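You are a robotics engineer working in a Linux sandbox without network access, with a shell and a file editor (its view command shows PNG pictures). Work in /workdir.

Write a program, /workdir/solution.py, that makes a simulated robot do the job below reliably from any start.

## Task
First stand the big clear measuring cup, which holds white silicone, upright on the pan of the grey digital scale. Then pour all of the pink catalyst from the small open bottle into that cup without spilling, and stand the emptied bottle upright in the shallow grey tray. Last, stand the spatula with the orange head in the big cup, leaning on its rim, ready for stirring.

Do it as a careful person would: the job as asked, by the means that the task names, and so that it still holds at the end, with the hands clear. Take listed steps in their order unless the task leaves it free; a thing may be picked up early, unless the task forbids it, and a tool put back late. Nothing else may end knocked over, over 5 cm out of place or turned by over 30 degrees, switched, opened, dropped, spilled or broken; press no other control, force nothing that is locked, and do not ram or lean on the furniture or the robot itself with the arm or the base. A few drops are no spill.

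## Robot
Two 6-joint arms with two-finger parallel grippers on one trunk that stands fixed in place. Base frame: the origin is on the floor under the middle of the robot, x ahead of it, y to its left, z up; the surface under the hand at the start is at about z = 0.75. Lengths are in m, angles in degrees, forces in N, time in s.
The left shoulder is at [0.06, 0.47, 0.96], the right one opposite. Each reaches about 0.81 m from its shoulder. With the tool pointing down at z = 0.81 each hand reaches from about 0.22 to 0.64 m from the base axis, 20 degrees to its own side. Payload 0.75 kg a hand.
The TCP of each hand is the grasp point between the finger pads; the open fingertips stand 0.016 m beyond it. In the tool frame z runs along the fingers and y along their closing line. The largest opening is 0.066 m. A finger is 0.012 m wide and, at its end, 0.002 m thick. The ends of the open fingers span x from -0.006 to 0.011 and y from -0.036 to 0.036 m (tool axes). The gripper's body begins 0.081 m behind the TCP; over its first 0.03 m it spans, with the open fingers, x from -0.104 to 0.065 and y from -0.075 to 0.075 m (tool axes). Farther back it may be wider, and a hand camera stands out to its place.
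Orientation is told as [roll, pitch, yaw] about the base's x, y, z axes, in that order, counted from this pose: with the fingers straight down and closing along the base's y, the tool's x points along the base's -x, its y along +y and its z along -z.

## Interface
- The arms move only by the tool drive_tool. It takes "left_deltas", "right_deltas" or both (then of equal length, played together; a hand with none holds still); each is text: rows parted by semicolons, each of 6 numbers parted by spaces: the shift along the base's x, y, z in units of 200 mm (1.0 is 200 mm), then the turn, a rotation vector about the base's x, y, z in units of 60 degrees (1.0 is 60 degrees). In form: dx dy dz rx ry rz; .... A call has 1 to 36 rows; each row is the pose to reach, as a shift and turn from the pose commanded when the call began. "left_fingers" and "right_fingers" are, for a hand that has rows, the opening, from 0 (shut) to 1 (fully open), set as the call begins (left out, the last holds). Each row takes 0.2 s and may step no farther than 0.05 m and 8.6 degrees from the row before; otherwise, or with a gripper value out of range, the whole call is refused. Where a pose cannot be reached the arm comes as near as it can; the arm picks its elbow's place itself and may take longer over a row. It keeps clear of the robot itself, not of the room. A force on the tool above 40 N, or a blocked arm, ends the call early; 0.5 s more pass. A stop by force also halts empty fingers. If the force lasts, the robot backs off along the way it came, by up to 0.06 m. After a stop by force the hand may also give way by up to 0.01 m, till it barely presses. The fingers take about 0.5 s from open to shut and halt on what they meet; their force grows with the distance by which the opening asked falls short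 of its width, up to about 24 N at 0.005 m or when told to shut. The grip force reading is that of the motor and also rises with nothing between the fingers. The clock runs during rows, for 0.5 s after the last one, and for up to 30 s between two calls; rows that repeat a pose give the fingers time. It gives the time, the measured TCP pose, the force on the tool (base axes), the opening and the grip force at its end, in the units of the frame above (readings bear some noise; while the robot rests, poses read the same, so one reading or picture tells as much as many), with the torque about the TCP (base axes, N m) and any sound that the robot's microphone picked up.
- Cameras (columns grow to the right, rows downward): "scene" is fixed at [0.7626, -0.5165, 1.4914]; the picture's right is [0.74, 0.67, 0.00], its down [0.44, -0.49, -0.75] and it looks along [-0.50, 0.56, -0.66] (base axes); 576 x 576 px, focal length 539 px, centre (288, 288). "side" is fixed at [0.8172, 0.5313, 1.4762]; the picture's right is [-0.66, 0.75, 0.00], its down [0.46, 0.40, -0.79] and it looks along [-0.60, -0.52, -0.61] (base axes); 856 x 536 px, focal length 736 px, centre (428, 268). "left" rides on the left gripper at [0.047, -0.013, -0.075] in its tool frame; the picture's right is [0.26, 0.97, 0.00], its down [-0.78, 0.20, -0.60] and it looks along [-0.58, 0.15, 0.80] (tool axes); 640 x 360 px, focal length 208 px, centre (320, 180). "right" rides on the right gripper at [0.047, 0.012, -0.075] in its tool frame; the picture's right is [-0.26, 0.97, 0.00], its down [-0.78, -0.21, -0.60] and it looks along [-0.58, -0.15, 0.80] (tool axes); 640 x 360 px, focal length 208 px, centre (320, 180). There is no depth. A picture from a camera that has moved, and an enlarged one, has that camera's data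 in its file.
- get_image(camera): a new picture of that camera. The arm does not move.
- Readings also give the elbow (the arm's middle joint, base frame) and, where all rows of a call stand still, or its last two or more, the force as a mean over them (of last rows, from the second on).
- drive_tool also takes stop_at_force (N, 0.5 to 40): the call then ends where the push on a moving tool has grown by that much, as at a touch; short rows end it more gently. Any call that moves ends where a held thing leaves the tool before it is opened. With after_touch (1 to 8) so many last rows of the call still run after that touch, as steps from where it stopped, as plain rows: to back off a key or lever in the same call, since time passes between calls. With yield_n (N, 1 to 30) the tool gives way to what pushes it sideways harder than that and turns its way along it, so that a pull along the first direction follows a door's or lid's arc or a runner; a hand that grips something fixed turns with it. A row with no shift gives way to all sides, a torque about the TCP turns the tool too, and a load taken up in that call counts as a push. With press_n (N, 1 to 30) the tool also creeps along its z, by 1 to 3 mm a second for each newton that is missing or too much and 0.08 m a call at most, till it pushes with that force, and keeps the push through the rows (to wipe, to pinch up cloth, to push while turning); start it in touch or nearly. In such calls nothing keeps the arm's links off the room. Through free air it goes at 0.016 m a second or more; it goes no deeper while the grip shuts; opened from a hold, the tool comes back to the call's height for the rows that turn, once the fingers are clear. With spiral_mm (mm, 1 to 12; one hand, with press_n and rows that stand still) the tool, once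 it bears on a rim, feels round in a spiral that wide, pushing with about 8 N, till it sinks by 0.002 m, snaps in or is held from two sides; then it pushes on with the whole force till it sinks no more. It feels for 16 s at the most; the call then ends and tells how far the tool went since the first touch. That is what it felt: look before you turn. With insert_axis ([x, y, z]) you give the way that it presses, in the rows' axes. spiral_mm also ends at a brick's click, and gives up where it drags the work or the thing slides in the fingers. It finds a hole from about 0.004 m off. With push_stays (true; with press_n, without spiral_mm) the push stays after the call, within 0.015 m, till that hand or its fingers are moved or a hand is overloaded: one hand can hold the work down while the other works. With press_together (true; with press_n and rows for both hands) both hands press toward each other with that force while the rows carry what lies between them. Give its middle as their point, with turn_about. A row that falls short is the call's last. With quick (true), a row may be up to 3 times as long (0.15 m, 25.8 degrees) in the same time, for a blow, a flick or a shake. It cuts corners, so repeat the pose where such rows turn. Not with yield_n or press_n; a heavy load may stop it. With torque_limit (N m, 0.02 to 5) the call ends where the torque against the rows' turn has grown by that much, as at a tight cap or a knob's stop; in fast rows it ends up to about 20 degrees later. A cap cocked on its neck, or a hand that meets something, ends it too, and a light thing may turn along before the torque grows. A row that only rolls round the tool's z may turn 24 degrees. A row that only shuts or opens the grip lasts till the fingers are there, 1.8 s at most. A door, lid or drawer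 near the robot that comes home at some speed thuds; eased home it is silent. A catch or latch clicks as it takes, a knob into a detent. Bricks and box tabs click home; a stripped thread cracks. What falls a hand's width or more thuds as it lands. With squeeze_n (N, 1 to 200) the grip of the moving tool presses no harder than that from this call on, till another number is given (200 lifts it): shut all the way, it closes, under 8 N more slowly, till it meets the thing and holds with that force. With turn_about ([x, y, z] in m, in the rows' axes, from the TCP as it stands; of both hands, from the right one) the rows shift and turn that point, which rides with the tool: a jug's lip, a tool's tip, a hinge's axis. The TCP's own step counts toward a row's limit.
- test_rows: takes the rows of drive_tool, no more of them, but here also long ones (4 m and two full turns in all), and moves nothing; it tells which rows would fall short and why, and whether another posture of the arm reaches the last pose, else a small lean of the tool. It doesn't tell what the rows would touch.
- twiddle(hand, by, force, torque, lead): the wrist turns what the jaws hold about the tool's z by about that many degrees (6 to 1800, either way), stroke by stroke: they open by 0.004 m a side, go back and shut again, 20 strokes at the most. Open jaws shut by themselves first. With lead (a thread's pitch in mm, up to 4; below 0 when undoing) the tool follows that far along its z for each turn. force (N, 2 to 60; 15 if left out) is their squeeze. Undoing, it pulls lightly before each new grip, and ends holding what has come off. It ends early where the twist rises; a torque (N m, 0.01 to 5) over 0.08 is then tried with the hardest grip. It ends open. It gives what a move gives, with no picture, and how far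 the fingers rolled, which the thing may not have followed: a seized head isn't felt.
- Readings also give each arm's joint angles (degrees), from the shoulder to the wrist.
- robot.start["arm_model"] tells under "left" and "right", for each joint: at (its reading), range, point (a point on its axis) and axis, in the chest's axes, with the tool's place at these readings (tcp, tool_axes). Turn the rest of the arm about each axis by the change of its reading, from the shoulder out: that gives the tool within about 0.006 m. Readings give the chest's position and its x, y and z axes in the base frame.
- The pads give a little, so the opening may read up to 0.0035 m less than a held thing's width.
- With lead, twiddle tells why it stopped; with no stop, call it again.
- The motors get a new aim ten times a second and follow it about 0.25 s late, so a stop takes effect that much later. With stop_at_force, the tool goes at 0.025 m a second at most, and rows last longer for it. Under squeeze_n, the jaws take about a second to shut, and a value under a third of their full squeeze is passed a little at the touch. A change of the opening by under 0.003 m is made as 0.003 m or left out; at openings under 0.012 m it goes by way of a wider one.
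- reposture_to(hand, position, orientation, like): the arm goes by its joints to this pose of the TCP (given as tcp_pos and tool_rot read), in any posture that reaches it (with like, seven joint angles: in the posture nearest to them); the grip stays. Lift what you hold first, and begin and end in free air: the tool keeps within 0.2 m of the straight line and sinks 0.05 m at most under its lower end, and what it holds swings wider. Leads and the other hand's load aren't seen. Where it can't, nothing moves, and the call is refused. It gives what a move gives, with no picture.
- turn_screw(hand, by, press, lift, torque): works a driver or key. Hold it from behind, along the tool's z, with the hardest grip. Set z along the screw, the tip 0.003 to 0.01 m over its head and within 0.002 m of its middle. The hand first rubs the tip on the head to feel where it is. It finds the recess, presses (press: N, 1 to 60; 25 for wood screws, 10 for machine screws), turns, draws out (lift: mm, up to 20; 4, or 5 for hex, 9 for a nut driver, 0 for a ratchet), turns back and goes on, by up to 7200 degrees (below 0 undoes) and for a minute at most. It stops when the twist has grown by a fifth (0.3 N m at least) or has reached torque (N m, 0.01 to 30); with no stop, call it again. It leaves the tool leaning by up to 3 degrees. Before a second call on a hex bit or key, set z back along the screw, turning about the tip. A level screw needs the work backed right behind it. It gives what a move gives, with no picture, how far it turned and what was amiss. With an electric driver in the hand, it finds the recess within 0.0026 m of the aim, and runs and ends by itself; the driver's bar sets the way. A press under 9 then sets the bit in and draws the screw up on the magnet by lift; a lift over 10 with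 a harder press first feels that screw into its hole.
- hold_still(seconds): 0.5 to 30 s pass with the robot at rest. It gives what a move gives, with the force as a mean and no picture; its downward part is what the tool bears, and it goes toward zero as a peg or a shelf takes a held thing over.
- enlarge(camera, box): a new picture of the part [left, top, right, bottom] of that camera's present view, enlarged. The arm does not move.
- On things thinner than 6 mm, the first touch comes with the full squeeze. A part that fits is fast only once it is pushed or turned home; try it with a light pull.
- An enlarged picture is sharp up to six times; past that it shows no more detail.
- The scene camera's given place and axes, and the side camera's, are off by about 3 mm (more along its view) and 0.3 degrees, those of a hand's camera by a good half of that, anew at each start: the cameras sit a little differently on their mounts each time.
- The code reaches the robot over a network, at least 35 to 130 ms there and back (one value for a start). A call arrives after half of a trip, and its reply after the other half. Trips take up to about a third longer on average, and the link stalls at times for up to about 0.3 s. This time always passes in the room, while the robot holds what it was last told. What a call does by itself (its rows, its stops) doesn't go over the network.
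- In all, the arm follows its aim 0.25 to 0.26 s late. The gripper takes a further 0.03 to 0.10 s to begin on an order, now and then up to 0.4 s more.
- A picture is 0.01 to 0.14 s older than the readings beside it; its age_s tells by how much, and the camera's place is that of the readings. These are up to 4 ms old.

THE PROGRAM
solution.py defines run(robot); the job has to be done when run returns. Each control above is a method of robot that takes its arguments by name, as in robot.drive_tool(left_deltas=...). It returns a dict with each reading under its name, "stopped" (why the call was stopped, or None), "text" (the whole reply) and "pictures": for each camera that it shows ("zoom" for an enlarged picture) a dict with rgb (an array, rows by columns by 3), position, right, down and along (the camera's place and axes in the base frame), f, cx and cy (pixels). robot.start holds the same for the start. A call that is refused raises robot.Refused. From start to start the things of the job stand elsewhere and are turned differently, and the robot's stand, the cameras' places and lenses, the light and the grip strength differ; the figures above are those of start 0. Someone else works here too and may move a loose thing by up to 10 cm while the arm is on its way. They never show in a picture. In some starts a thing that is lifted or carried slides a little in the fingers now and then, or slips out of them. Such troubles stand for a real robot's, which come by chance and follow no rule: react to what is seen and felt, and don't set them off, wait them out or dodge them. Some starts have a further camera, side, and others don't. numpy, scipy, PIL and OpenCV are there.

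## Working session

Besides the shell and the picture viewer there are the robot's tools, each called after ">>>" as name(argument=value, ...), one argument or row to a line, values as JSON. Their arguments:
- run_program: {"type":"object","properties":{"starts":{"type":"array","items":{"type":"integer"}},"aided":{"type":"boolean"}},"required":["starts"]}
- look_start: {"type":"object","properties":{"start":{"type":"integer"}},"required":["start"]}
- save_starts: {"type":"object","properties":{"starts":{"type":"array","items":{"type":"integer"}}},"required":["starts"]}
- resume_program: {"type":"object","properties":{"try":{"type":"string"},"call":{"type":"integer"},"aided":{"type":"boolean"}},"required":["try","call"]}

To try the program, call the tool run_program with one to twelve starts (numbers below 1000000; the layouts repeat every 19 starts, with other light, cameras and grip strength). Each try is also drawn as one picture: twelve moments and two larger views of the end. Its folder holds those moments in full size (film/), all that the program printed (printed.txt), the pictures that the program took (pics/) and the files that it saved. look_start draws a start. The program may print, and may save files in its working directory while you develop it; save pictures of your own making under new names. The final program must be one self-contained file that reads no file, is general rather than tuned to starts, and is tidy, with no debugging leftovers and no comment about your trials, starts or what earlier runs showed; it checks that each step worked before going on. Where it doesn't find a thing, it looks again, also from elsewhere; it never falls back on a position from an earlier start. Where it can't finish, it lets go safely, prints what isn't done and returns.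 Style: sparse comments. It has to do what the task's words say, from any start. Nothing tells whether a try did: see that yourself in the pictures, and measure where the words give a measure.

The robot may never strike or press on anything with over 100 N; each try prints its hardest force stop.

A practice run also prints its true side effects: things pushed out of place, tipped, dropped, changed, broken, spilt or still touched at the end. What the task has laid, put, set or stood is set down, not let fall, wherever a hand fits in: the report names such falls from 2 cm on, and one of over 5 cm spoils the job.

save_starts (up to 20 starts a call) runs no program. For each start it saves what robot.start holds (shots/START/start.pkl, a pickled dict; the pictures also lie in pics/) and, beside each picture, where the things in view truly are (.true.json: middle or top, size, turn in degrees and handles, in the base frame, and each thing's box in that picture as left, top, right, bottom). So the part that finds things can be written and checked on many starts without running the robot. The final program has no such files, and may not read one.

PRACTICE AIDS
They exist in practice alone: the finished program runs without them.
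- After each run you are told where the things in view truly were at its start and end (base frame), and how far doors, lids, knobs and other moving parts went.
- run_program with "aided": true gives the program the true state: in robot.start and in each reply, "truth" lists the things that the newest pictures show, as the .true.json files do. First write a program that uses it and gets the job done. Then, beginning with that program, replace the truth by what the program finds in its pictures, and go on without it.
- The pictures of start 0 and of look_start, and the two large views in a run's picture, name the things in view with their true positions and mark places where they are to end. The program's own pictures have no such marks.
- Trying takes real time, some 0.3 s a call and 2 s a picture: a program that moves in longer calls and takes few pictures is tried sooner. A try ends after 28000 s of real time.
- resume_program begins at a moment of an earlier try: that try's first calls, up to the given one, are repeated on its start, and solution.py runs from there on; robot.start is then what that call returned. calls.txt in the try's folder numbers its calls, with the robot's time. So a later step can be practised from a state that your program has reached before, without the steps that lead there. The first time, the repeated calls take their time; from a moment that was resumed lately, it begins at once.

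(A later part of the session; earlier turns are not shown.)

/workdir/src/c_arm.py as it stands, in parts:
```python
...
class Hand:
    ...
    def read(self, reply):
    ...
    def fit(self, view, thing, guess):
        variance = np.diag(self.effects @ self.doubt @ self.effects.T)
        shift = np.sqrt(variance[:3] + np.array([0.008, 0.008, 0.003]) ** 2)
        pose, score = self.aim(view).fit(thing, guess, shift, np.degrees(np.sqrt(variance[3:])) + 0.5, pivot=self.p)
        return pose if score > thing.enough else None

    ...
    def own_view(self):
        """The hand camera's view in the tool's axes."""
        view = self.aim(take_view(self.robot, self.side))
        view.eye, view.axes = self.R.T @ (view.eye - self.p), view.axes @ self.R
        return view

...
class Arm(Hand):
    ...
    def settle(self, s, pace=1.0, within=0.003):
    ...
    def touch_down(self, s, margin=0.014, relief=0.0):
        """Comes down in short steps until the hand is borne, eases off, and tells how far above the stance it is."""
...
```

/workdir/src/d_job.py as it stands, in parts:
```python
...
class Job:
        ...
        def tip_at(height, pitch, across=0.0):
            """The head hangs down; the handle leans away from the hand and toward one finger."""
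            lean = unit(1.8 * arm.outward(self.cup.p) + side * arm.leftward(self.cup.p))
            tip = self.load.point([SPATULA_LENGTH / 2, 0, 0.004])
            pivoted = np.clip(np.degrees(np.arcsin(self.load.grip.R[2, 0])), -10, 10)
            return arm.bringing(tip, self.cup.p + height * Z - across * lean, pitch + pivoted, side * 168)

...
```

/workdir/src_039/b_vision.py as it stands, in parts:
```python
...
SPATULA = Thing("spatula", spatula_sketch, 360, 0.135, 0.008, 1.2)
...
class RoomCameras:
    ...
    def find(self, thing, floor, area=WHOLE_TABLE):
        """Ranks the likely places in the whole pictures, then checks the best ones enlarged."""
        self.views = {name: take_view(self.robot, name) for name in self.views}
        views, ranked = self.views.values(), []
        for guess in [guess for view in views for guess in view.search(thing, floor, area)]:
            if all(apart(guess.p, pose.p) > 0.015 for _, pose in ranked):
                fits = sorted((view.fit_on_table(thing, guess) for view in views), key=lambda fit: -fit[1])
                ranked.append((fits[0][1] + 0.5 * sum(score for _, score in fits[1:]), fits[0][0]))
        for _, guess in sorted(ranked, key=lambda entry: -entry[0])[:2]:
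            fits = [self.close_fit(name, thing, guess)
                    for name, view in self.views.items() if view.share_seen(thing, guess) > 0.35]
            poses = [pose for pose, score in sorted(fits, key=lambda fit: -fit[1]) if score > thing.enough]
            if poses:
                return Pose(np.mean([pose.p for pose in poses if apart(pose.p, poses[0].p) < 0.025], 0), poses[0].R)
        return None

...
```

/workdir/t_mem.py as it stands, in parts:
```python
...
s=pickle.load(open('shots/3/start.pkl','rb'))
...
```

```bash
cd /workdir && cat src/c_arm.py
```

```text
# ---------------------------------------------------------------- arms

UP, STEEPER = np.eye(5)[2:4]
ROLL_LIMIT, LEAN_LIMIT = 174, 80


def stance(p, pitch, roll):
    """The tool stays in the arm's upright plane: pitch 90 points down, roll turns about the fingers."""
    return np.r_[p, pitch, roll]


def slide(grip, later):
    """How far the part of a thing that was between the pads has moved."""
    return np.linalg.norm(later.p - later.R @ grip.R.T @ grip.p)


class Hand:
    """Where a hand truly is: its readings, corrected by what its camera sees of known things."""

    def __init__(self, robot, side):
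        self.robot, self.side = robot, side
        self.shoulder = np.add(robot.start["chest position"], robot.start["arm_model"][side]["point"][1])
        # Errors of the six joints, of the arm's place in the room and of the camera's place on the hand.
        self.errors = np.zeros(12)
        self.doubt = np.diag(np.r_[np.radians([1, 1, 1, 3, 2.5, 3.5]), [0.003] * 3, [0.002] * 3] ** 2)
        self.read(robot.start)

    def heading(self, p):
        return bearing(p[:3] - self.shoulder)

    def outward(self, p):
        return unit(flat(p[:3] - self.shoulder))

    def leftward(self, p):
        return np.cross(Z, self.outward(p))

    def read(self, reply):
        p = np.array(reply[self.side + "_tcp_pos"], float)
        R = Rotation.from_euler("xyz", reply[self.side + "_tool_rot"], degrees=True).as_matrix() @ FINGERS_DOWN
        self.reading = Pose(p, R)
        self.width = reply[self.side + "_gripper_width"]
        self.upward_force = reply[self.side + "_contact_force"][2]
        self.joints = [float(q) for q in reply[self.side + "_joint angles"]]
        across, wrist = self.leftward(p), p - WRIST * R[:, 2]
        axes = np.array([Z, across, across, turn(across, -self.joints[5]) @ R[:, 2], across, R[:, 2]])
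        pivots = np.array([self.shoulder, self.shoulder, reply[self.side + "_elbow"], wrist, wrist, wrist])
        self.effects = np.block([[np.cross(axes, p - pivots).T, np.eye(3), R], [axes.T, np.zeros((3, 6))]])
        self.reckon()

    def reckon(self):
        error = self.effects[:, :9] @ self.errors[:9]
        self.p, self.R = self.reading.p + error[:3], Rotation.from_rotvec(error[3:]).as_matrix() @ self.reading.R

    def aim(self, view):
        """The hand camera's view, seen from its corrected place."""
        change, view = self.R @ self.reading.R.T, copy(view)
        view.eye = self.p + change @ (view.eye - self.reading.p) + self.R @ self.errors[9:]
        view.axes = view.axes @ change.T
        return view

    def learn(self, thing, seen, known, trusted):
        """A Kalman step from a thing that stands upright at a known place."""
        middle = seen.p + seen.R[:, 2] * thing.height / 2
        miss = np.r_[known.p + Z * thing.height / 2 - middle, np.cross(seen.R[:, 2], Z)[:2],
                     np.radians(wrap(bearing(known.R[:, 0]) - bearing(seen.R[:, 0])))]
        effects = self.effects + np.r_[np.cross(self.effects[3:].T, middle - self.p).T, np.zeros((3, 12))]
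        expected = effects @ self.doubt @ effects.T
        noise = np.r_[0.003, 0.003, 0.003, np.radians([1.5, 1.5, 1.5 if thing.turns else 1e3])] ** 2
        if not trusted or (miss ** 2 / (np.diag(expected) + noise))[[0, 1, 5]].sum() > 12:
            noise[[0, 1, 5]] = 1e3
        gain = self.doubt @ effects.T @ np.linalg.inv(expected + np.diag(noise))
        self.errors += gain @ miss
        self.doubt -= gain @ effects @ self.doubt
        self.reckon()

    def fit(self, view, thing, guess):
        variance = np.diag(self.effects @ self.doubt @ self.effects.T)
        shift = np.sqrt(variance[:3] + np.array([0.008, 0.008, 0.003]) ** 2)
        pose, score = self.aim(view).fit(thing, guess, shift, np.degrees(np.sqrt(variance[3:])) + 0.5, pivot=self.p)
        return pose if score > thing.enough else None

    def sight(self, thing, guess, learn=False, trusted=True, view=None):
        """The standing thing near the guess, or None."""
        view = view or take_view(self.robot, self.side)
        pose = self.fit(view, thing, guess)
        if pose and learn:
            self.learn(thing, pose, guess, trusted)
            pose = self.fit(view, thing, Pose(flat(pose.p + guess.p) / 2 + guess.p[2] * Z, guess.R))
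        if pose is None:
            return None
        return Pose(pose.p + (pose.R[:, 2] - Z) * thing.height * 0.7, turn(Z, bearing(pose.R[:, 0])))

    def own_view(self):
        """The hand camera's view in the tool's axes."""
        view = self.aim(take_view(self.robot, self.side))
        view.eye, view.axes = self.R.T @ (view.eye - self.p), view.axes @ self.R
        return view

    def held(self, thing, grip):
        """The present pose of a held thing in the tool's axes, or the earlier one if it does not show."""
        pose, score = self.own_view().fit(thing, grip, [0.012, 0.002, 0.01], [2, 7, 2], pivot=np.zeros(3))
        return pose if score > thing.enough else grip


class Arm(Hand):
    """The joints are soft, so what is commanded is the wanted stance plus an offset that is learnt on the way."""

    def __init__(self, robot, side):
        super().__init__(robot, side)
        self.inward = -np.sign(self.shoulder[1])
        self.links = np.linalg.norm(np.diff(robot.start["arm_model"][side]["point"][1::2], axis=0), axis=1)
        self.lose_track()

    def at(self, radius, heading, z):
        return flat(self.shoulder) + turn(Z, heading) @ X * radius + z * Z

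    def frame(self, s):
        return turn(Z, self.heading(s)) @ turn(Y, s[3] - 90) @ FINGERS_DOWN @ turn(Z, s[4])

    def bringing(self, point, place, pitch, roll):
        """The stance that brings a point given in the tool's axes to this place."""
        s = stance(place, pitch, roll)
        for _ in range(6):
            s[:3] = place - self.frame(s) @ point
        return s

    def lose_track(self):
        """After a stop the commanded pose is known only roughly, until the next swing."""
        p, R = self.reading
        pitch = np.degrees(np.arctan2(-R[2, 2], R[:, 2] @ self.outward(p)))
        rolled = self.frame(stance(p, pitch, 0)).T @ R
        self.command = stance(p, pitch, np.clip(bearing(rolled[:, 0]), -ROLL_LIMIT, ROLL_LIMIT))
        self.wanted = np.r_[self.p, self.command[3:]]
        self.offset = self.command - self.wanted

    def call(self, control, **arguments):
        try:
            reply = control(**arguments)
        except self.robot.Refused as refusal:
            self.wanted = self.command - self.offset
            raise Mishap(f"the {self.side} arm refused a move: {refusal}")
        self.read(reply)
        if reply["stopped"] or "out of reach" in reply["text"]:
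            self.lose_track()
            raise Mishap(reply["stopped"] or f"the {self.side} hand fell short")

    def send(self, commands, **options):
        for first in range(0, len(commands), 36):
            part, back = commands[first:first + 36], self.frame(self.command).T
            rows = [np.r_[(s[:3] - self.command[:3]) / 0.2,
                          Rotation.from_matrix(self.frame(s) @ back).as_rotvec(degrees=True) / 60] for s in part]
            text = "; ".join(" ".join(f"{value:.6f}" for value in row) for row in rows)
            self.call(self.robot.drive_tool, **{self.side + "_deltas": text}, **options)
            self.command = part[-1]

    def posture(self, s):
        """The share of its reach that the arm needs for a stance, the upper arm's lean and the wrist's bend."""
        out = apart(s, self.shoulder) - WRIST * np.cos(np.radians(s[3]))
        up = s[2] - self.shoulder[2] + WRIST * np.sin(np.radians(s[3]))
        span, lean = np.hypot(out, up), bearing([up, out])
        cosines = (span ** 2 + self.links ** 2 - self.links[::-1] ** 2) / (2 * span * self.links)
        upper, fore = np.degrees(np.arccos(np.minimum(cosines, 1)))
        return span / self.links.sum(), lean - upper, s[3] + 90 - lean - fore

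    def suits(self, s):
        stretch, lean, bend = self.posture(s)
        return stretch < 0.99 and lean < LEAN_LIMIT and abs(bend) > 3

    def bent_down(self, s):
        return self.posture(s)[2] > 0

    def feasible(self, s):
        """Keeps a command off the robot's own deck, and changes its pitch as little as the arm needs."""
        nearest = np.interp(s[2], [0.815, 0.865, 0.9], [0.255 + 0.03 * np.cos(np.radians(s[3])), 0.2, 0])
        s = np.r_[max(s[0], nearest), s[1:4], np.clip(s[4], -ROLL_LIMIT, ROLL_LIMIT)]
        options = (s + change * STEEPER for change in sorted(np.arange(-25, 8, 0.5), key=abs))
        return next(filter(self.suits, options), s)

    def want(self, s):
        """Takes the stance as the wanted one, and returns the command for it."""
        command = self.feasible(s + self.offset)
        self.wanted = stance(s[:3], command[3] - self.offset[3], s[4])
        return command

    def send_by_joints(self, command):
        angles = Rotation.from_matrix(self.frame(command) @ FINGERS_DOWN.T).as_euler("xyz", degrees=True)
        self.call(self.robot.reposture_to, hand=self.side, position=command[:3].tolist(), orientation=angles.tolist(),
                  like=[*self.joints[:4], 0.0, 0.0, float(command[4] * self.inward)])
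        self.command = command

    def swing(self, s):
        self.send_by_joints(self.want(s))

    def go(self, s, pace=1.0):
        """Moves smoothly, on a path that is straight in radius, heading and height."""
        a, b = (np.r_[apart(c, self.shoulder), self.heading(c), c[2:]] for c in (self.command, self.want(s)))
        length = np.linalg.norm([b[0] - a[0], b[2] - a[2], np.radians(b[1] - a[1]) * max(a[0], b[0])])
        turning = abs(b[1] - a[1]) + np.linalg.norm(b[3:] - a[3:])
        shares = np.linspace(0, 1, int(max(length / 0.025, turning / 4) / pace) + 3)[1:]
        path = a + np.outer(shares ** 2 * (3 - 2 * shares), b - a)
        commands = [self.feasible(stance(self.at(*c[:3]), *c[3:])) for c in path]
        for bent_down, part in groupby(commands, self.bent_down):
            # Rows can stall where the wrist passes through straight.
            if bent_down != self.bent_down(self.command):
                self.send_by_joints(next(part))
            self.send(list(part))

    def shortfall(self):
        twist = Rotation.from_matrix(self.frame(self.wanted) @ self.R.T).as_rotvec(degrees=True)
        level = self.R[:, 2] * [1, 1, 0.1]
        return np.r_[self.wanted[:3] - self.p, twist @ self.leftward(self.p), twist @ level / (self.R[:, 2] @ level)]

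    def correct(self, gain=1.0):
        limit = np.array([0.04, 0.04, 0.05, 10, 12])
        self.offset = np.clip(self.offset + gain * self.shortfall(), 0.02 * UP - limit, 0.02 * UP + limit)

    def settle(self, s, pace=1.0, within=0.003):
        if not np.allclose(s, self.wanted):
            self.go(s, pace)
        for _ in range(3):
            if np.all(np.abs(self.shortfall()) < within * np.array([1, 1, 1, 600, 600])):
                return
            self.correct()
            self.go(s, pace)

    def touch_down(self, s, margin=0.014, relief=0.0):
        """Comes down in short steps until the hand is borne, eases off, and tells how far above the stance it is."""
        if self.p[2] > s[2] + margin + 0.012:
            self.go(s + (margin + 0.008) * UP, 0.5)
            self.offset[2] -= max(self.p[2] - self.wanted[2], 0)
        self.go(s + min(margin, self.p[2] - s[2]) * UP, 0.5)
        free_lag, free_force = 0.005, 8.0
        while self.p[2] > s[2] - 0.02:
            height = self.p[2]
            self.go(self.wanted - 0.002 * UP)
            lag = self.p[2] - self.command[2]
            if lag > free_lag + 0.005 and height - self.p[2] < 0.001 or self.upward_force > free_force + 7:
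                self.go(self.wanted + (max(lag - free_lag, 0.001) + relief) * UP)
                break
            if height - self.p[2] > 0.0012:
                free_lag, free_force = lag, np.clip(self.upward_force, 6, 12)
        return self.p[2] - s[2]

    def rise(self, z, pace=1.0):
        if self.wanted[2] < z:
            self.settle(self.wanted + (z - self.wanted[2]) * UP, pace, within=0.015)

    def overhead(self, s):
        radius = np.clip(apart(s, self.shoulder), 0.22, 0.46 + 0.2 * np.cos(np.radians(s[3])))
        return stance(self.at(radius, self.heading(s), max(1.06, s[2])), *s[3:])

    def withdraw(self):
        self.rise(0.91)
        self.settle(self.overhead(self.wanted), within=0.05)

    def travel(self, s, within=0.008):
        """Goes up, across above all that stands on the table, and down."""
        self.withdraw()
        self.offset = 0.003 * UP
        self.swing(self.overhead(s))
        self.correct()
        self.settle(s, within=within)

    def park(self):
        home = stance(self.at(0.24, 10 * self.inward, 1.08), 90, 0)
        if not np.allclose(home, self.wanted):
            self.travel(home, 0.05)

    def fingers(self, opening):
        self.send([self.command] * 4, **{self.side + "_fingers": opening})

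    def look_around(self, thing, floor):
        for radius, heading in ((0.25, 35), (0.25, 0), (0.3, 60), (0.45, 45), (0.45, 10)):
            self.travel(stance(self.at(radius, heading * self.inward, 1.08), 90, 0), 0.05)
            view = take_view(self.robot, self.side)
            for guess in self.aim(view).search(thing, floor):
                pose = self.sight(thing, guess, learn=True, trusted=False, view=view)
                if pose:
                    return Pose(flat(pose.p) + guess.p[2] * Z, pose.R)
        return None
```

```bash
cd /workdir && cat src/d_job.py
```

```text
# ---------------------------------------------------------------- the job

CUP_GRIP, CUP_WALL = 0.087, 0.0435
BOTTLE_GRIP, BOTTLE_DEPTH, BOTTLE_PITCH, POUR_PITCH = 0.052, 0.008, 36, 5
SPATULA_GRIP = 0.165
HALF_OPEN = 0.6
OFF_PAN = 0.035
MISHAPS_BORNE, SAME_MISHAPS_BORNE = 10, 4


class Load:
    """A thing in the fingers: where it came from, and its pose in the tool's axes."""

    def __init__(self, arm, thing, pose, widths, opening):
        self.arm, self.thing, self.widths, self.opening = arm, thing, widths, opening
        self.source, (self.pitch, self.roll) = pose.p, arm.wanted[3:]
        frame, place = arm.frame(arm.wanted), flat(arm.wanted) + arm.p[2] * Z
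        self.first = self.grip = Pose(frame.T @ (pose.p - place), frame.T @ pose.R)

    def seize(self):
        self.arm.fingers(0)
        self.check()
        self.first = self.grip

    def gripped(self):
        return self.widths[0] < self.arm.width < self.widths[1]

    def check(self, limit=np.inf):
        """Follows a slide between the pads; one beyond the limit calls for a new grip."""
        if not self.gripped():
            raise Mishap(f"the {self.thing.name} is not in the grip")
        self.grip = self.arm.held(self.thing, self.grip)
        if slide(self.first, self.grip) > limit:
            raise Mishap(f"the {self.thing.name} has slid in the fingers")

    def point(self, own):
        return self.grip.p + self.grip.R @ own

    def standing(self, place):
        """The stance in which the thing stands at this place as it stood before."""
        turned = Rotation.from_matrix(self.grip.R @ self.first.R.T).as_rotvec(degrees=True)[1]
        pitch = self.pitch + np.clip(-turned * np.cos(np.radians(self.roll)), -8, 20)
        return self.arm.bringing(self.grip.p, place, pitch, self.roll)


class Job:
    def __init__(self, robot):
        self.robot = robot
        self.left, self.right = Arm(robot, "left"), Arm(robot, "right")
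        self.room = RoomCameras(robot)
        self.scale = self.cup = self.tray = self.load = None
        self.cup_look, self.bottle_look, self.spatula_put_in = CUP, BOTTLE, False
        self.to_do = [self.stand_cup_on_scale, self.pour_catalyst_into_cup,
                      self.stand_bottle_in_tray, self.stand_spatula_in_cup]

    # ------------------------------------------------------------ finding

    def floor(self, thing, x, y):
        if self.scale is None or thing is SCALE:
            return TABLE + 0 * x
        return TABLE + PAN_HEIGHT * (np.maximum(abs(x - self.scale.p[0]), abs(y - self.scale.p[1])) < PAN_HALF)

    def locate(self, thing, arm):
        pose = self.room.find(thing, self.floor)
        if pose is None:
            arm.park()
            pose = (self.room.find(thing, self.floor) or self.room.comb(thing, self.floor)
                    or arm.look_around(thing, self.floor))
        if pose is None:
            raise Mishap(f"the {thing.name} is not to be found")
        return pose

    def visit(self, arm, thing, stance_for):
        """Goes to look at the thing with the hand's camera."""
        pose = self.locate(thing, arm)
        arm.travel(stance_for(pose))
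        pose = arm.sight(thing, pose, learn=True)
        if pose is None:
            raise Mishap(f"the {thing.name} is not where it was")
        return pose

    @staticmethod
    def home_in(arm, thing, pose, stance_for):
        for _ in range(3):
            arm.settle(stance_for(pose), within=0.005)
            guess, pose = pose, arm.sight(thing, pose)
            if pose is None:
                raise Mishap(f"the {thing.name} is not where it was")
            if apart(pose.p, guess.p) < 0.008:
                break
        return pose

    def follow_up(self, thing, pose):
        """The same pose, or the thing's new one if it has been moved to somewhere near."""
        nearby = pose.p[:2, None] + [-0.11, 0.11]
        now = None if self.room.still_see(thing, pose) else self.room.find(thing, self.floor, nearby)
        return now if now and apart(now.p, pose.p) > 0.015 else pose

    def cup_has_moved(self):
        before, self.cup = self.cup, self.follow_up(self.cup_look, self.cup)
        if apart(self.cup.p, self.scale.p) > OFF_PAN:
            self.to_do.insert(0, self.stand_cup_on_scale)
            raise Mishap("the cup is off the pan")
        return self.cup is not before

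    def tray_has_moved(self):
        before, self.tray = self.tray, self.follow_up(TRAY, self.tray)
        return self.tray is not before

    # ------------------------------------------------------------ holding

    def pick_up(self, arm, thing, pose, widths, opening):
        """Shuts the fingers if the thing is still between them, and lifts it a little to try the grip."""
        now = arm.sight(thing, pose)
        if now is None or apart(now.p, pose.p) > 0.012:
            raise Mishap(f"the {thing.name} is not between the fingers")
        self.load = Load(arm, thing, pose, widths, opening)
        self.load.seize()
        arm.rise(arm.p[2] + 0.028, 0.4)
        self.load.check(0.012)

    def set_down(self, place):
        if abs(self.load.arm.touch_down(self.load.standing(place))) > 0.015:
            raise Mishap(f"the {self.load.thing.name} does not rest where it should")
        self.release()

    def release(self, opening=None):
        self.load.arm.fingers(opening or self.load.opening)
        self.load = None

    def put_back(self):
        load, arm = self.load, self.load.arm
        home = load.standing(load.source)
        if arm.width > load.widths[0] and np.linalg.norm(arm.p - home[:3]) > 0.008:
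            if apart(arm.p, home) > 0.04:
                if load.thing is SPATULA and arm.wanted[3] < 45:
                    arm.rise(1.12, 0.5)
                elif load.thing is BARE_BOTTLE:
                    arm.go(np.r_[arm.wanted[:4], home[4]] + 0.04 * UP)
                arm.withdraw()
                arm.go(arm.overhead(home), 0.6)
            if arm.p[2] > home[2] + 0.06:
                arm.settle(home + 0.05 * UP, 0.6)
                load.grip = arm.held(load.thing, load.grip)
            arm.touch_down(load.standing(load.source))
        self.release()

    def clear_hands(self):
        for _ in range(3):
            try:
                if self.load:
                    self.put_back()
                self.left.park()
                self.right.park()
                return
            except Mishap:
                continue

    # ------------------------------------------------------------ the cup

    def stand_cup_on_scale(self):
        arm, thing = self.left, self.cup_look

        def pinch(foot, side, above):
            """One finger inside the cup and one outside; side 0 is the near wall."""
            place = foot - turn(Z, side) @ arm.outward(foot) * CUP_WALL + (CUP_GRIP + above) * Z
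            roll = wrap(90 - side + arm.heading(place) - arm.heading(foot))
            return stance(place, 90 - 4 * np.cos(np.radians(side)), roll)

        def side_for(cup):
            return 0 if apart(cup.p, arm.shoulder) > 0.25 and cup.p[0] > 0.27 else 180

        def pan():
            return flat(self.scale.p) + (TABLE + PAN_HEIGHT) * Z

        arm.fingers(HALF_OPEN)
        self.cup = None
        self.scale = self.scale or self.visit(arm, SCALE, lambda scale: pinch(scale.p, 30, 0.125))
        cup = self.visit(arm, thing, lambda cup: pinch(cup.p, side_for(cup), 0.09))
        side = 0 if arm.wanted[4] > 0 else 180
        cup = self.home_in(arm, thing, cup, lambda cup: pinch(cup.p, side, 0.07))
        arm.settle(pinch(cup.p, side, 0), 0.5)
        self.pick_up(arm, thing, cup, (0.001, 0.012), HALF_OPEN)
        arm.rise(self.load.standing(pan())[2] + 0.04, 0.4)
        self.load.check(0.02)
        self.scale = self.follow_up(SCALE, self.scale)
        arm.settle(self.load.standing(pan() + 0.04 * Z), 0.5)
        self.load.check()
        if arm.sight(COVERED_SCALE, self.scale) is None:
            self.scale = None
            raise Mishap("the pan is not under the cup")
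        self.set_down(pan())
        arm.settle(arm.wanted + 0.085 * UP, 0.5, 0.015)
        cup = arm.sight(thing, Pose(pan(), np.eye(3)))
        arm.park()
        self.scale = self.follow_up(SCALE, self.scale)
        if apart((cup or self.locate(thing, arm)).p, pan()) > 0.025:
            raise Mishap("the cup does not stand well on the pan")

    # ------------------------------------------------------------ the bottle

    def face_cup(self):
        """Looks at the cup from where the right hand will work over it."""
        arm = self.right
        self.cup = self.cup or self.visit(
            arm, self.cup_look, lambda cup: stance(cup.p - 0.05 * arm.outward(cup.p) + 0.22 * Z, POUR_PITCH, -160))

    def face_tray(self):
        arm = self.right
        self.tray = self.tray or self.visit(
            arm, TRAY, lambda tray: stance(tray.p - 0.04 * arm.outward(tray.p) + 0.2 * Z, 25, -160))

    def take_bottle(self):
        arm, thing = self.right, self.bottle_look

        def behind(bottle, distance):
            radius = max(apart(bottle.p, arm.shoulder) + BOTTLE_DEPTH - distance, 0.29)
            place = arm.at(radius, arm.heading(bottle.p), bottle.p[2] + BOTTLE_GRIP + 0.3 * distance)
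            return stance(place, BOTTLE_PITCH, 0)

        arm.fingers(1)
        bottle = self.visit(arm, thing, lambda bottle: behind(bottle, 0.11))
        bottle = self.home_in(arm, thing, bottle, lambda bottle: behind(bottle, 0.06))
        arm.settle(behind(bottle, 0), 0.4)
        self.pick_up(arm, BARE_BOTTLE, bottle, (0.01, 0.05), 1)
        clear = arm.wanted[:3] - 0.02 * arm.outward(arm.p) - 0.015 * arm.leftward(arm.p)
        arm.settle(stance(flat(clear) + 1.0 * Z, BOTTLE_PITCH, 0), 0.5, 0.015)
        self.load.check(0.02)

    def pour_catalyst_into_cup(self):
        arm = self.right

        def tipped(roll, above):
            """Rolled on its side, the hand is pitched more steeply to keep its rail off the cup's rim."""
            spout, pitch = self.load.point((BOTTLE_HEIGHT + 0.016) * Z), np.interp(-roll, [110, 170], [16, POUR_PITCH])
            s = arm.bringing(spout, self.cup.p - 0.01 * arm.outward(self.cup.p), pitch, roll)
            s[2] = self.cup.p[2] + CUP_HEIGHT + above
            return s

        arm.fingers(1)
        self.face_tray()
        self.face_cup()
        self.take_bottle()
        self.cup_has_moved()
        for _ in range(3):
            arm.settle(tipped(0, 0.11), 0.5, 0.01)
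            self.load.check(0.02)
            arm.go(tipped(-25, 0.095), 0.5)
            arm.settle(tipped(-50, 0.075), 0.5)
            if not self.cup_has_moved():
                break
            arm.rise(arm.wanted[2] + 0.05, 0.5)
        self.load.check()
        for roll in range(-65, -171, -15):
            arm.correct(0.7)
            arm.go(tipped(roll, 0.075), 0.35)
            if roll < -100:
                self.cup_look, self.bottle_look = MIXTURE, BARE_BOTTLE
        self.let_drain()
        arm.settle(tipped(-170, 0.11), 0.5, 0.015)
        for roll in (-130, -90, -50, 0):
            arm.correct(0.7)
            arm.go(tipped(roll, 0.11))

    def let_drain(self):
        """Waits until no catalyst shows in the shoulder of the upturned bottle."""
        shoulder = np.array([[self.load.point(p) for p in np.r_[ring(0.004, 0.084), ring(0.008, 0.078)]]])
        for _ in range(4):
            self.robot.hold_still(seconds=5)
            if self.right.own_view().share_of(PINK, shoulder)[0] < 0.4:
                break

    def spot_in_tray(self):
        """Near the tray's middle, but within the arm's reach and out of the hand's way to the cup."""
        shifts = np.array(patch(np.linspace(-0.04, 0.04, 17), np.linspace(-0.012, 0.012, 5), 0))
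        spots = flat(self.tray.p) + shifts @ self.tray.R.T + (TABLE + TRAY_FLOOR) * Z
        costs = [np.linalg.norm(shift) + 6 * max(0.295 - spot[0], 0) + 3 * max(0.19 - apart(spot, self.scale.p), 0)
                 for shift, spot in zip(shifts, spots)]
        return spots[np.argmin(costs)]

    def stand_bottle_in_tray(self):
        arm = self.right
        if self.load is None:
            self.take_bottle()
        self.load.check()
        arm.go(self.load.standing(self.spot_in_tray() + 0.19 * Z), 0.6)
        self.tray_has_moved()
        for _ in range(3):
            self.load.check()
            arm.settle(self.load.standing(self.spot_in_tray() + 0.055 * Z), 0.6)
            if not self.tray_has_moved():
                break
        self.load.check()
        spot = self.spot_in_tray()
        self.set_down(spot)
        start, back = arm.wanted, np.r_[-arm.outward(arm.p), 0, 0]
        arm.go(start + 0.06 * UP + 0.035 * back, 0.4)
        arm.settle(start + 0.07 * UP + 0.1 * back, 0.6, 0.015)
        bottle = arm.sight(BARE_BOTTLE, Pose(spot, np.eye(3)))
        arm.park()
        self.tray_has_moved()
        room = np.array([TRAY_LENGTH, TRAY_WIDTH]) / 2 - BOTTLE_RADIUS
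        bottle = bottle or self.locate(BARE_BOTTLE, arm)
        if np.any(abs((bottle.p - self.tray.p) @ self.tray.R)[:2] > room):
            raise Mishap("the bottle does not stand in the tray")

    # ------------------------------------------------------------ the spatula

    def take_spatula(self):
        arm = self.right

        def over(spatula, above):
            place = flat(spatula.p + spatula.R[:, 0] * (SPATULA_LENGTH / 2 - SPATULA_GRIP))
            roll = wrap(arm.heading(place) - bearing(spatula.R[:, 0]))
            return stance(place + (spatula.p[2] + FINGERTIP + above) * Z, 90, roll)

        arm.fingers(HALF_OPEN)
        spatula = self.visit(arm, SPATULA, lambda spatula: over(spatula, 0.13))
        spatula = self.home_in(arm, SPATULA, spatula, lambda spatula: over(spatula, 0.055))
        arm.settle(over(spatula, 0.04))
        arm.touch_down(over(spatula, 0), margin=0.012, relief=0.003)
        self.pick_up(arm, SPATULA, spatula, (0.005, 0.019), HALF_OPEN)

    def put_spatula_in(self):
        arm = self.right

        def tip_at(height, pitch, across=0.0):
            """The head hangs down; the handle leans away from the hand and toward one finger."""
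            lean = unit(1.8 * arm.outward(self.cup.p) + side * arm.leftward(self.cup.p))
            tip = self.load.point([SPATULA_LENGTH / 2, 0, 0.004])
            pivoted = np.clip(np.degrees(np.arcsin(self.load.grip.R[2, 0])), -10, 10)
            return arm.bringing(tip, self.cup.p + height * Z - across * lean, pitch + pivoted, side * 168)

        self.face_cup()
        self.take_spatula()
        side = 1 if arm.wanted[4] > 0 else -1
        arm.withdraw()
        arm.go(stance(arm.at(0.42, arm.heading(arm.p), 1.06), 90, side * 168))
        self.cup_has_moved()
        arm.go(stance(arm.at(0.45, arm.heading(self.cup.p), 1.13), 15, side * 168), 0.7)
        for _ in range(3):
            self.load.check()
            arm.settle(tip_at(CUP_HEIGHT + 0.035, 5), 0.5)
            if not self.cup_has_moved():
                break
        self.load.check()
        arm.settle(tip_at(CUP_HEIGHT + 0.025, 5), 0.5)
        arm.settle(tip_at(0.07, 14, 0.005), 0.4)
        arm.settle(tip_at(0.025, 21, 0.014), 0.4)
        if arm.touch_down(tip_at(0.003, 22, 0.015)) > 0.04:
            raise Mishap("the spatula has not reached the bottom of the cup")
        self.release(1)
        self.spatula_put_in = True
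        self.robot.hold_still(seconds=2)
        arm.go(arm.wanted + np.r_[arm.R @ [0.08, 0, -0.03], 0, 0], 0.4)
        arm.settle(stance(self.cup.p - 0.13 * arm.outward(self.cup.p) + 0.3 * Z, *arm.wanted[3:]), 0.6, 0.02)
        arm.park()

    def stand_spatula_in_cup(self):
        if not self.spatula_put_in:
            self.put_spatula_in()
        self.cup = self.follow_up(self.cup_look, self.cup)
        if not self.spatula_leans_in_cup():
            self.spatula_put_in = False
            raise Mishap("the spatula does not stand in the cup")
        if apart(self.cup.p, self.scale.p) > OFF_PAN:
            print("Not done: the cup has not stayed on the pan")

    def spatula_leans_in_cup(self):
        """Looks for the handle along every line that rises from the cup's bottom over its rim."""
        rims = np.vstack([ring(CUP_RIM - inset, CUP_HEIGHT, np.arange(0, 360, 4)) for inset in (0.002, 0.008)])
        tips = np.vstack([ring(radius, 0.003, np.arange(0, 360, 20)) for radius in (0.015, 0.03)])
        ways = rims[:, None] - tips
        ways /= np.linalg.norm(ways, axis=2, keepdims=True)
        lines = (tips[:, None] + ways[:, :, None] * np.linspace(0.13, 0.21, 12)[:, None]).reshape(-1, 12, 3)
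        for name in self.room.views:
            view = self.room.close_up(name, self.cup.p + 0.1 * Z, 0.14)
            cup, score = view.fit_on_table(self.cup_look, self.cup)
            if view.share_of(TEAL, lines + (cup if score > self.cup_look.enough else self.cup).p).max() > 0.6:
                return True
        return False


def run(robot):
    job, mishaps = Job(robot), []
    job.clear_hands()
    while job.to_do and len(mishaps) < MISHAPS_BORNE:
        step = job.to_do[0]
        try:
            step()
            job.to_do.remove(step)
        except Mishap as mishap:
            mishaps.append(str(mishap))
            job.clear_hands()
            if job.load or mishaps[-SAME_MISHAPS_BORNE:] == [str(mishap)] * SAME_MISHAPS_BORNE:
                break
    if job.to_do:
        print("Not done:", ", ".join(step.__name__.replace("_", " ") for step in job.to_do), f"({mishaps[-1]})")
```

```bash
cd /workdir && python - <<'EOF'
import re
p='src/c_arm.py'; s=open(p).read()
old='''        pose, score = self.own_view().fit(thing, grip, [0.012, 0.002, 0.01], [2, 7, 2], pivot=np.zeros(3))
'''
new='''        along_fingers = 0.0005 if thing is SPATULA else 0.01
        pose, score = self.own_view().fit(thing, grip, [0.012, 0.002, along_fingers], [2, 7, 2], pivot=np.zeros(3))
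'''
assert old in s
open(p,'w').write(s.replace(old,new))
p='src/d_job.py'; s=open(p).read()
old='''        arm.settle(tip_at(0.025, 21, 0.014), 0.4)
        if arm.touch_down(tip_at(0.003, 22, 0.015)) > 0.04:
'''
new='''        arm.settle(tip_at(0.025, 19, 0.017), 0.4)
        if arm.touch_down(tip_at(0.003, 20, 0.019)) > 0.04:
'''
assert old in s
open(p,'w').write(s.replace(old,new))
EOF
cat t_mem.py; cat t_rel.py; cat src/z_debug.py; cat build.sh
```

```text
from vt import *
import pickle,resource
s=pickle.load(open('shots/3/start.pkl','rb'))
print('base',resource.getrusage(0).ru_maxrss//1024)
vs=[View(s['pictures'][k]) for k in('scene','side')]; fl=lambda t,x,y: TABLE+0*x
print('views',resource.getrusage(0).ru_maxrss//1024)
for th in (SCALE,CUP):
    for g in [g for v in vs for g in v.search(th,fl)]:
        for v in vs: v.fit_on_table(th,g)
    print(th.name,resource.getrusage(0).ru_maxrss//1024,[sorted(v.blurred) for v in vs])
print([util.loadpic(p)['rgb'].shape for p in list(util.runpics('039_start95').values())[:6]] if isinstance(util.runpics('039_start95'),dict) else [util.loadpic(p)['rgb'].shape for p in util.runpics('039_start95')[1:7]])
import re,sys,glob,numpy as np
for f in sorted(sum([glob.glob('runs/%s*/trace.txt'%a) for a in sys.argv[1:]],[])):
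    L=open(f).read().split('\n'); k=[i for i,l in enumerate(L) if 'touch right' in l]
    if not k: continue
    k=k[-1]
    def true(name,i):
        for l in L[i::-1]:
            m=re.search(r'TRUE %s \[(.*?)\] yaw (\S+) tilt (\S+)'%name,l)
            if m: return np.array(eval(m[1])),float(m[2]),float(m[3])
    if not true('spatula',k) or true('spatula',k)[0][2]<.85: continue
    errs=[float(re.search(r'err \[(.*?)\]',l)[1].split()[2]) for l in L[k-40:k] if ' go r' in l][-9:]
    j=[i for i,l in enumerate(L) if 'fingers right 1' in l][-1]
    c0,s0=true('cup',k),true('spatula',k); c1=true('cup',j); c2,s2=true('cup',len(L)-1),true('spatula',len(L)-1)
    out=c0[0][:2]-[.06,-.47]; out/=np.linalg.norm(out); B=np.array([out,[-out[1],out[0]]])
    g=lambda v:(B@v[:2]*1000).round().astype(int)
    print(f.split('/')[1],'held',g(s0[0]-c0[0]),'z',s0[0][2],'tilt',s0[2],'| slide',g(c1[0]-c0[0]),g(c2[0]-c0[0]),'| end',g(s2[0]-c2[0]),s2[0][2],'errs',np.round(errs).astype(int))


# ================================================================ DEBUG HARNESS
import traceback, pickle, time
np.set_printoptions(suppress=True, linewidth=250, precision=3)
_S = dict(n=0, truth={}, t=0, log=[], fits=[], last=None, lines=[], track=[])
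_NAMES = {'big measuring cup': 'cup', 'catalyst bottle': 'bottle', 'drying tray': 'tray', 'mixing spatula': 'spatula', 'digital scale': 'scale'}
def _say(*a):
    _S['lines'].append('%6.1f ' % _S['t'] + ' '.join(str(x) for x in a))
class _Robot:
    def __init__(s, r):
        s._r = r; s.start = r.start; s.Refused = r.Refused; s._note(r.start)
        if globals().get('_NO_SIDE'):
            s.start = dict(r.start, pictures={k: v for k, v in r.start['pictures'].items() if k != 'side'})
    def _note(s, r):
        _S['t'] = r.get('t', _S['t'])
        for t in r.get('truth', []):
            if t['name'] in _NAMES:
                k = _NAMES[t['name']]; o = _S['truth'].get(k)
                if o is None or np.abs(np.subtract(o['centre'], t['centre'])).max() > .0015 or abs(o['tilt'] - t['tilt']) > 1:
                    _say('      TRUE', k, t['centre'], 'yaw', t['yaw'], 'tilt', t['tilt']); _S['truth'][k] = t
    def __getattr__(s, name):
        def call(**kw):
            r = getattr(s._r, name)(**kw); s._note(r); _S['calls'] = _S.get('calls', 0) + 1
            if name in ('get_image', 'enlarge'):
                _S['n'] += 1; _S['last'] = kw['camera'] + ('+' if name == 'enlarge' else '')
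            extra = {k: v for k, v in r.items() if not any(x in k for x in ('allow', 'stops so', 'left_', 'right_', 'chest', 'truth', 'pictures', 'text', 'stopped', 'age')) and k != 't'}
            if r.get('stopped') or (extra and name not in ('get_image', 'enlarge')): _say('  !!', name, r.get('stopped'), extra)
            _S['reply'] = r; _S['track'].append((_S['t'], name, dict(_S['truth']), [(a.p, a.R, a.width) for a in _S.get('arms', [])]))
            return r
        return call
def _wrap(cls, name, after):
    f = getattr(cls, name)
    def g(self, *a, **k):
        r = f(self, *a, **k); after(self, r, *a, **k); return r
    g.__name__ = name; setattr(cls, name, g)
def _view(self, r, picture): self.n, self.cam = _S['n'], _S['last']
_wrap(View, '__init__', _view)
def _fit(self, r, thing, guess, *a, **k):
    _S['fits'].append((self.n, self.cam, thing.name, tuple(guess), tuple(r[0]), float(r[1]), a, k, dict(_S['truth']), self.eye, self.axes))
    if self.cam not in ('scene', 'side'):
        _say('    fit', self.n, self.cam, thing.name, '%.2f' % r[1], 'seen %.2f' % self.share_seen(thing, r[0]), r[0].p, 'up', np.degrees(r[0].R[:2, 2]).round(1), 'yaw %.0f' % bearing(r[0].R[:, 0]))
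_wrap(View, 'fit', _fit)
def _go(self, r, s, *a, **k):
    rr = _S['reply']
    _say('        go', self.side[0], s, 'err', ((self.p - s[:3]) * 1000).round(1), 'off', (self.offset * [1000, 1000, 1000, 1, 1]).round(0), 'F', rr[self.side + '_contact_force'], 'w', self.width, 'q', np.round(self.joints).astype(int), '#%d' % _S['calls'])
_wrap(Arm, 'go', _go)
_wrap(Arm, 'swing', _go)
def _joints(self, c, f=Arm.send_by_joints):
    t, c0, p0 = _S['t'], self.command, self.p
    f(self, c)
    if np.abs(c - c0)[:3].max() < .05 and np.abs(c - c0)[3:].max() < 12:
        _say('          cross', self.side[0], 'dt %.1f' % (_S['t'] - t), 'dc', ((c - c0) * [1000, 1000, 1000, 1, 1]).round(0), 'dp', ((self.p - p0) * 1000).round(0), 'w', self.width, 'q', np.round(self.joints).astype(int))
Arm.send_by_joints = _joints
_wrap(Arm, 'fingers', lambda s, r, o: _say('  fingers', s.side, o, s.width))
_wrap(Arm, 'touch_down', lambda s, r, *a, **k: _say('  touch', s.side, round(r * 1000, 1)))
_wrap(Hand, 'sight', lambda s, r, t, *a, **k: _say('  sight', t.name, r and r.p))
_wrap(Hand, 'learn', lambda s, r, *a: _say('  learn', s.side, np.degrees(s.errors[:6]).round(1), (s.errors[6:] * 1000).round(1)))
_wrap(Hand, 'held', lambda s, r, t, g: _say('  held blind') if r is g else slide(g, r) < .004 or _say('  held', t.name, r and ((r.p - g.p) * 1000).round(1), 'turn', r and Rotation.from_matrix(r.R @ g.R.T).as_rotvec(degrees=True).round(1)))
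_wrap(RoomCameras, 'find', lambda s, r, t, *a, **k: _say('  find', t.name, r and r.p))
_wrap(RoomCameras, 'comb', lambda s, r, t, *a, **k: _say('  comb', t.name, r and r.p))
_wrap(RoomCameras, 'still_see', lambda s, r, t, *a, **k: _say('  still', t.name, r))
_wrap(View, 'share_of', lambda s, r, *a: _say('  share', s.n, s.cam, r.max().round(2)))
_wrap(Job, '__init__', lambda s, r, *a: _S.update(arms=[s.left, s.right]))
for _n in ('stand_cup_on_scale', 'pour_catalyst_into_cup', 'stand_bottle_in_tray', 'stand_spatula_in_cup'): _wrap(Job, _n, lambda s, r, _n=_n: _say('DONE', _n))
_init = Mishap.__init__
def _mishap(self, *a): _init(self, *a); _say('MISHAP', *a)
Mishap.__init__ = _mishap
_run = run
def run(robot):
    t0 = time.time()
    try:
        _run(_Robot(robot))
    except Exception:
        _say('CRASH', traceback.format_exc())
    open('trace.txt', 'w').write('\n'.join(_S['lines']) + '\n')
    pickle.dump(_S['track'], open('track.pkl', 'wb'))
    pickle.dump(_S['fits'], open('fits.pkl', 'wb'))
    print('t', _S['t'], 'real %.0f' % (time.time() - t0), 'pics', _S['n'], 'done', sum('DONE' in l for l in _S['lines']), [l.strip()[:60].replace('MISHAP the ', '') for l in _S['lines'] if 'MISHAP' in l or 'CRASH' in l or 'STUCK' in l][:5])
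cd /workdir
cat src/a_head.py src/b_vision.py src/c_arm.py src/d_job.py > solution.py
[ "$1" = final ] || cat src/z_debug.py >> solution.py
[ "$1" = noside ] && echo "_NO_SIDE = True" >> solution.py
python -c "import ast;ast.parse(open('solution.py').read())"; wc -l solution.py
```

```bash
cd /workdir && python - <<'EOF'
p='src/b_vision.py'; s=open(p).read()
old='''        for _, guess in sorted(ranked, key=lambda entry: -entry[0])[:2]:
'''
new='''        for view in views:
            view.blurred.clear()
        for _, guess in sorted(ranked, key=lambda entry: -entry[0])[:2]:
'''
assert old in s
open(p,'w').write(s.replace(old,new))
EOF
sh build.sh
```

```text
1187 solution.py
```

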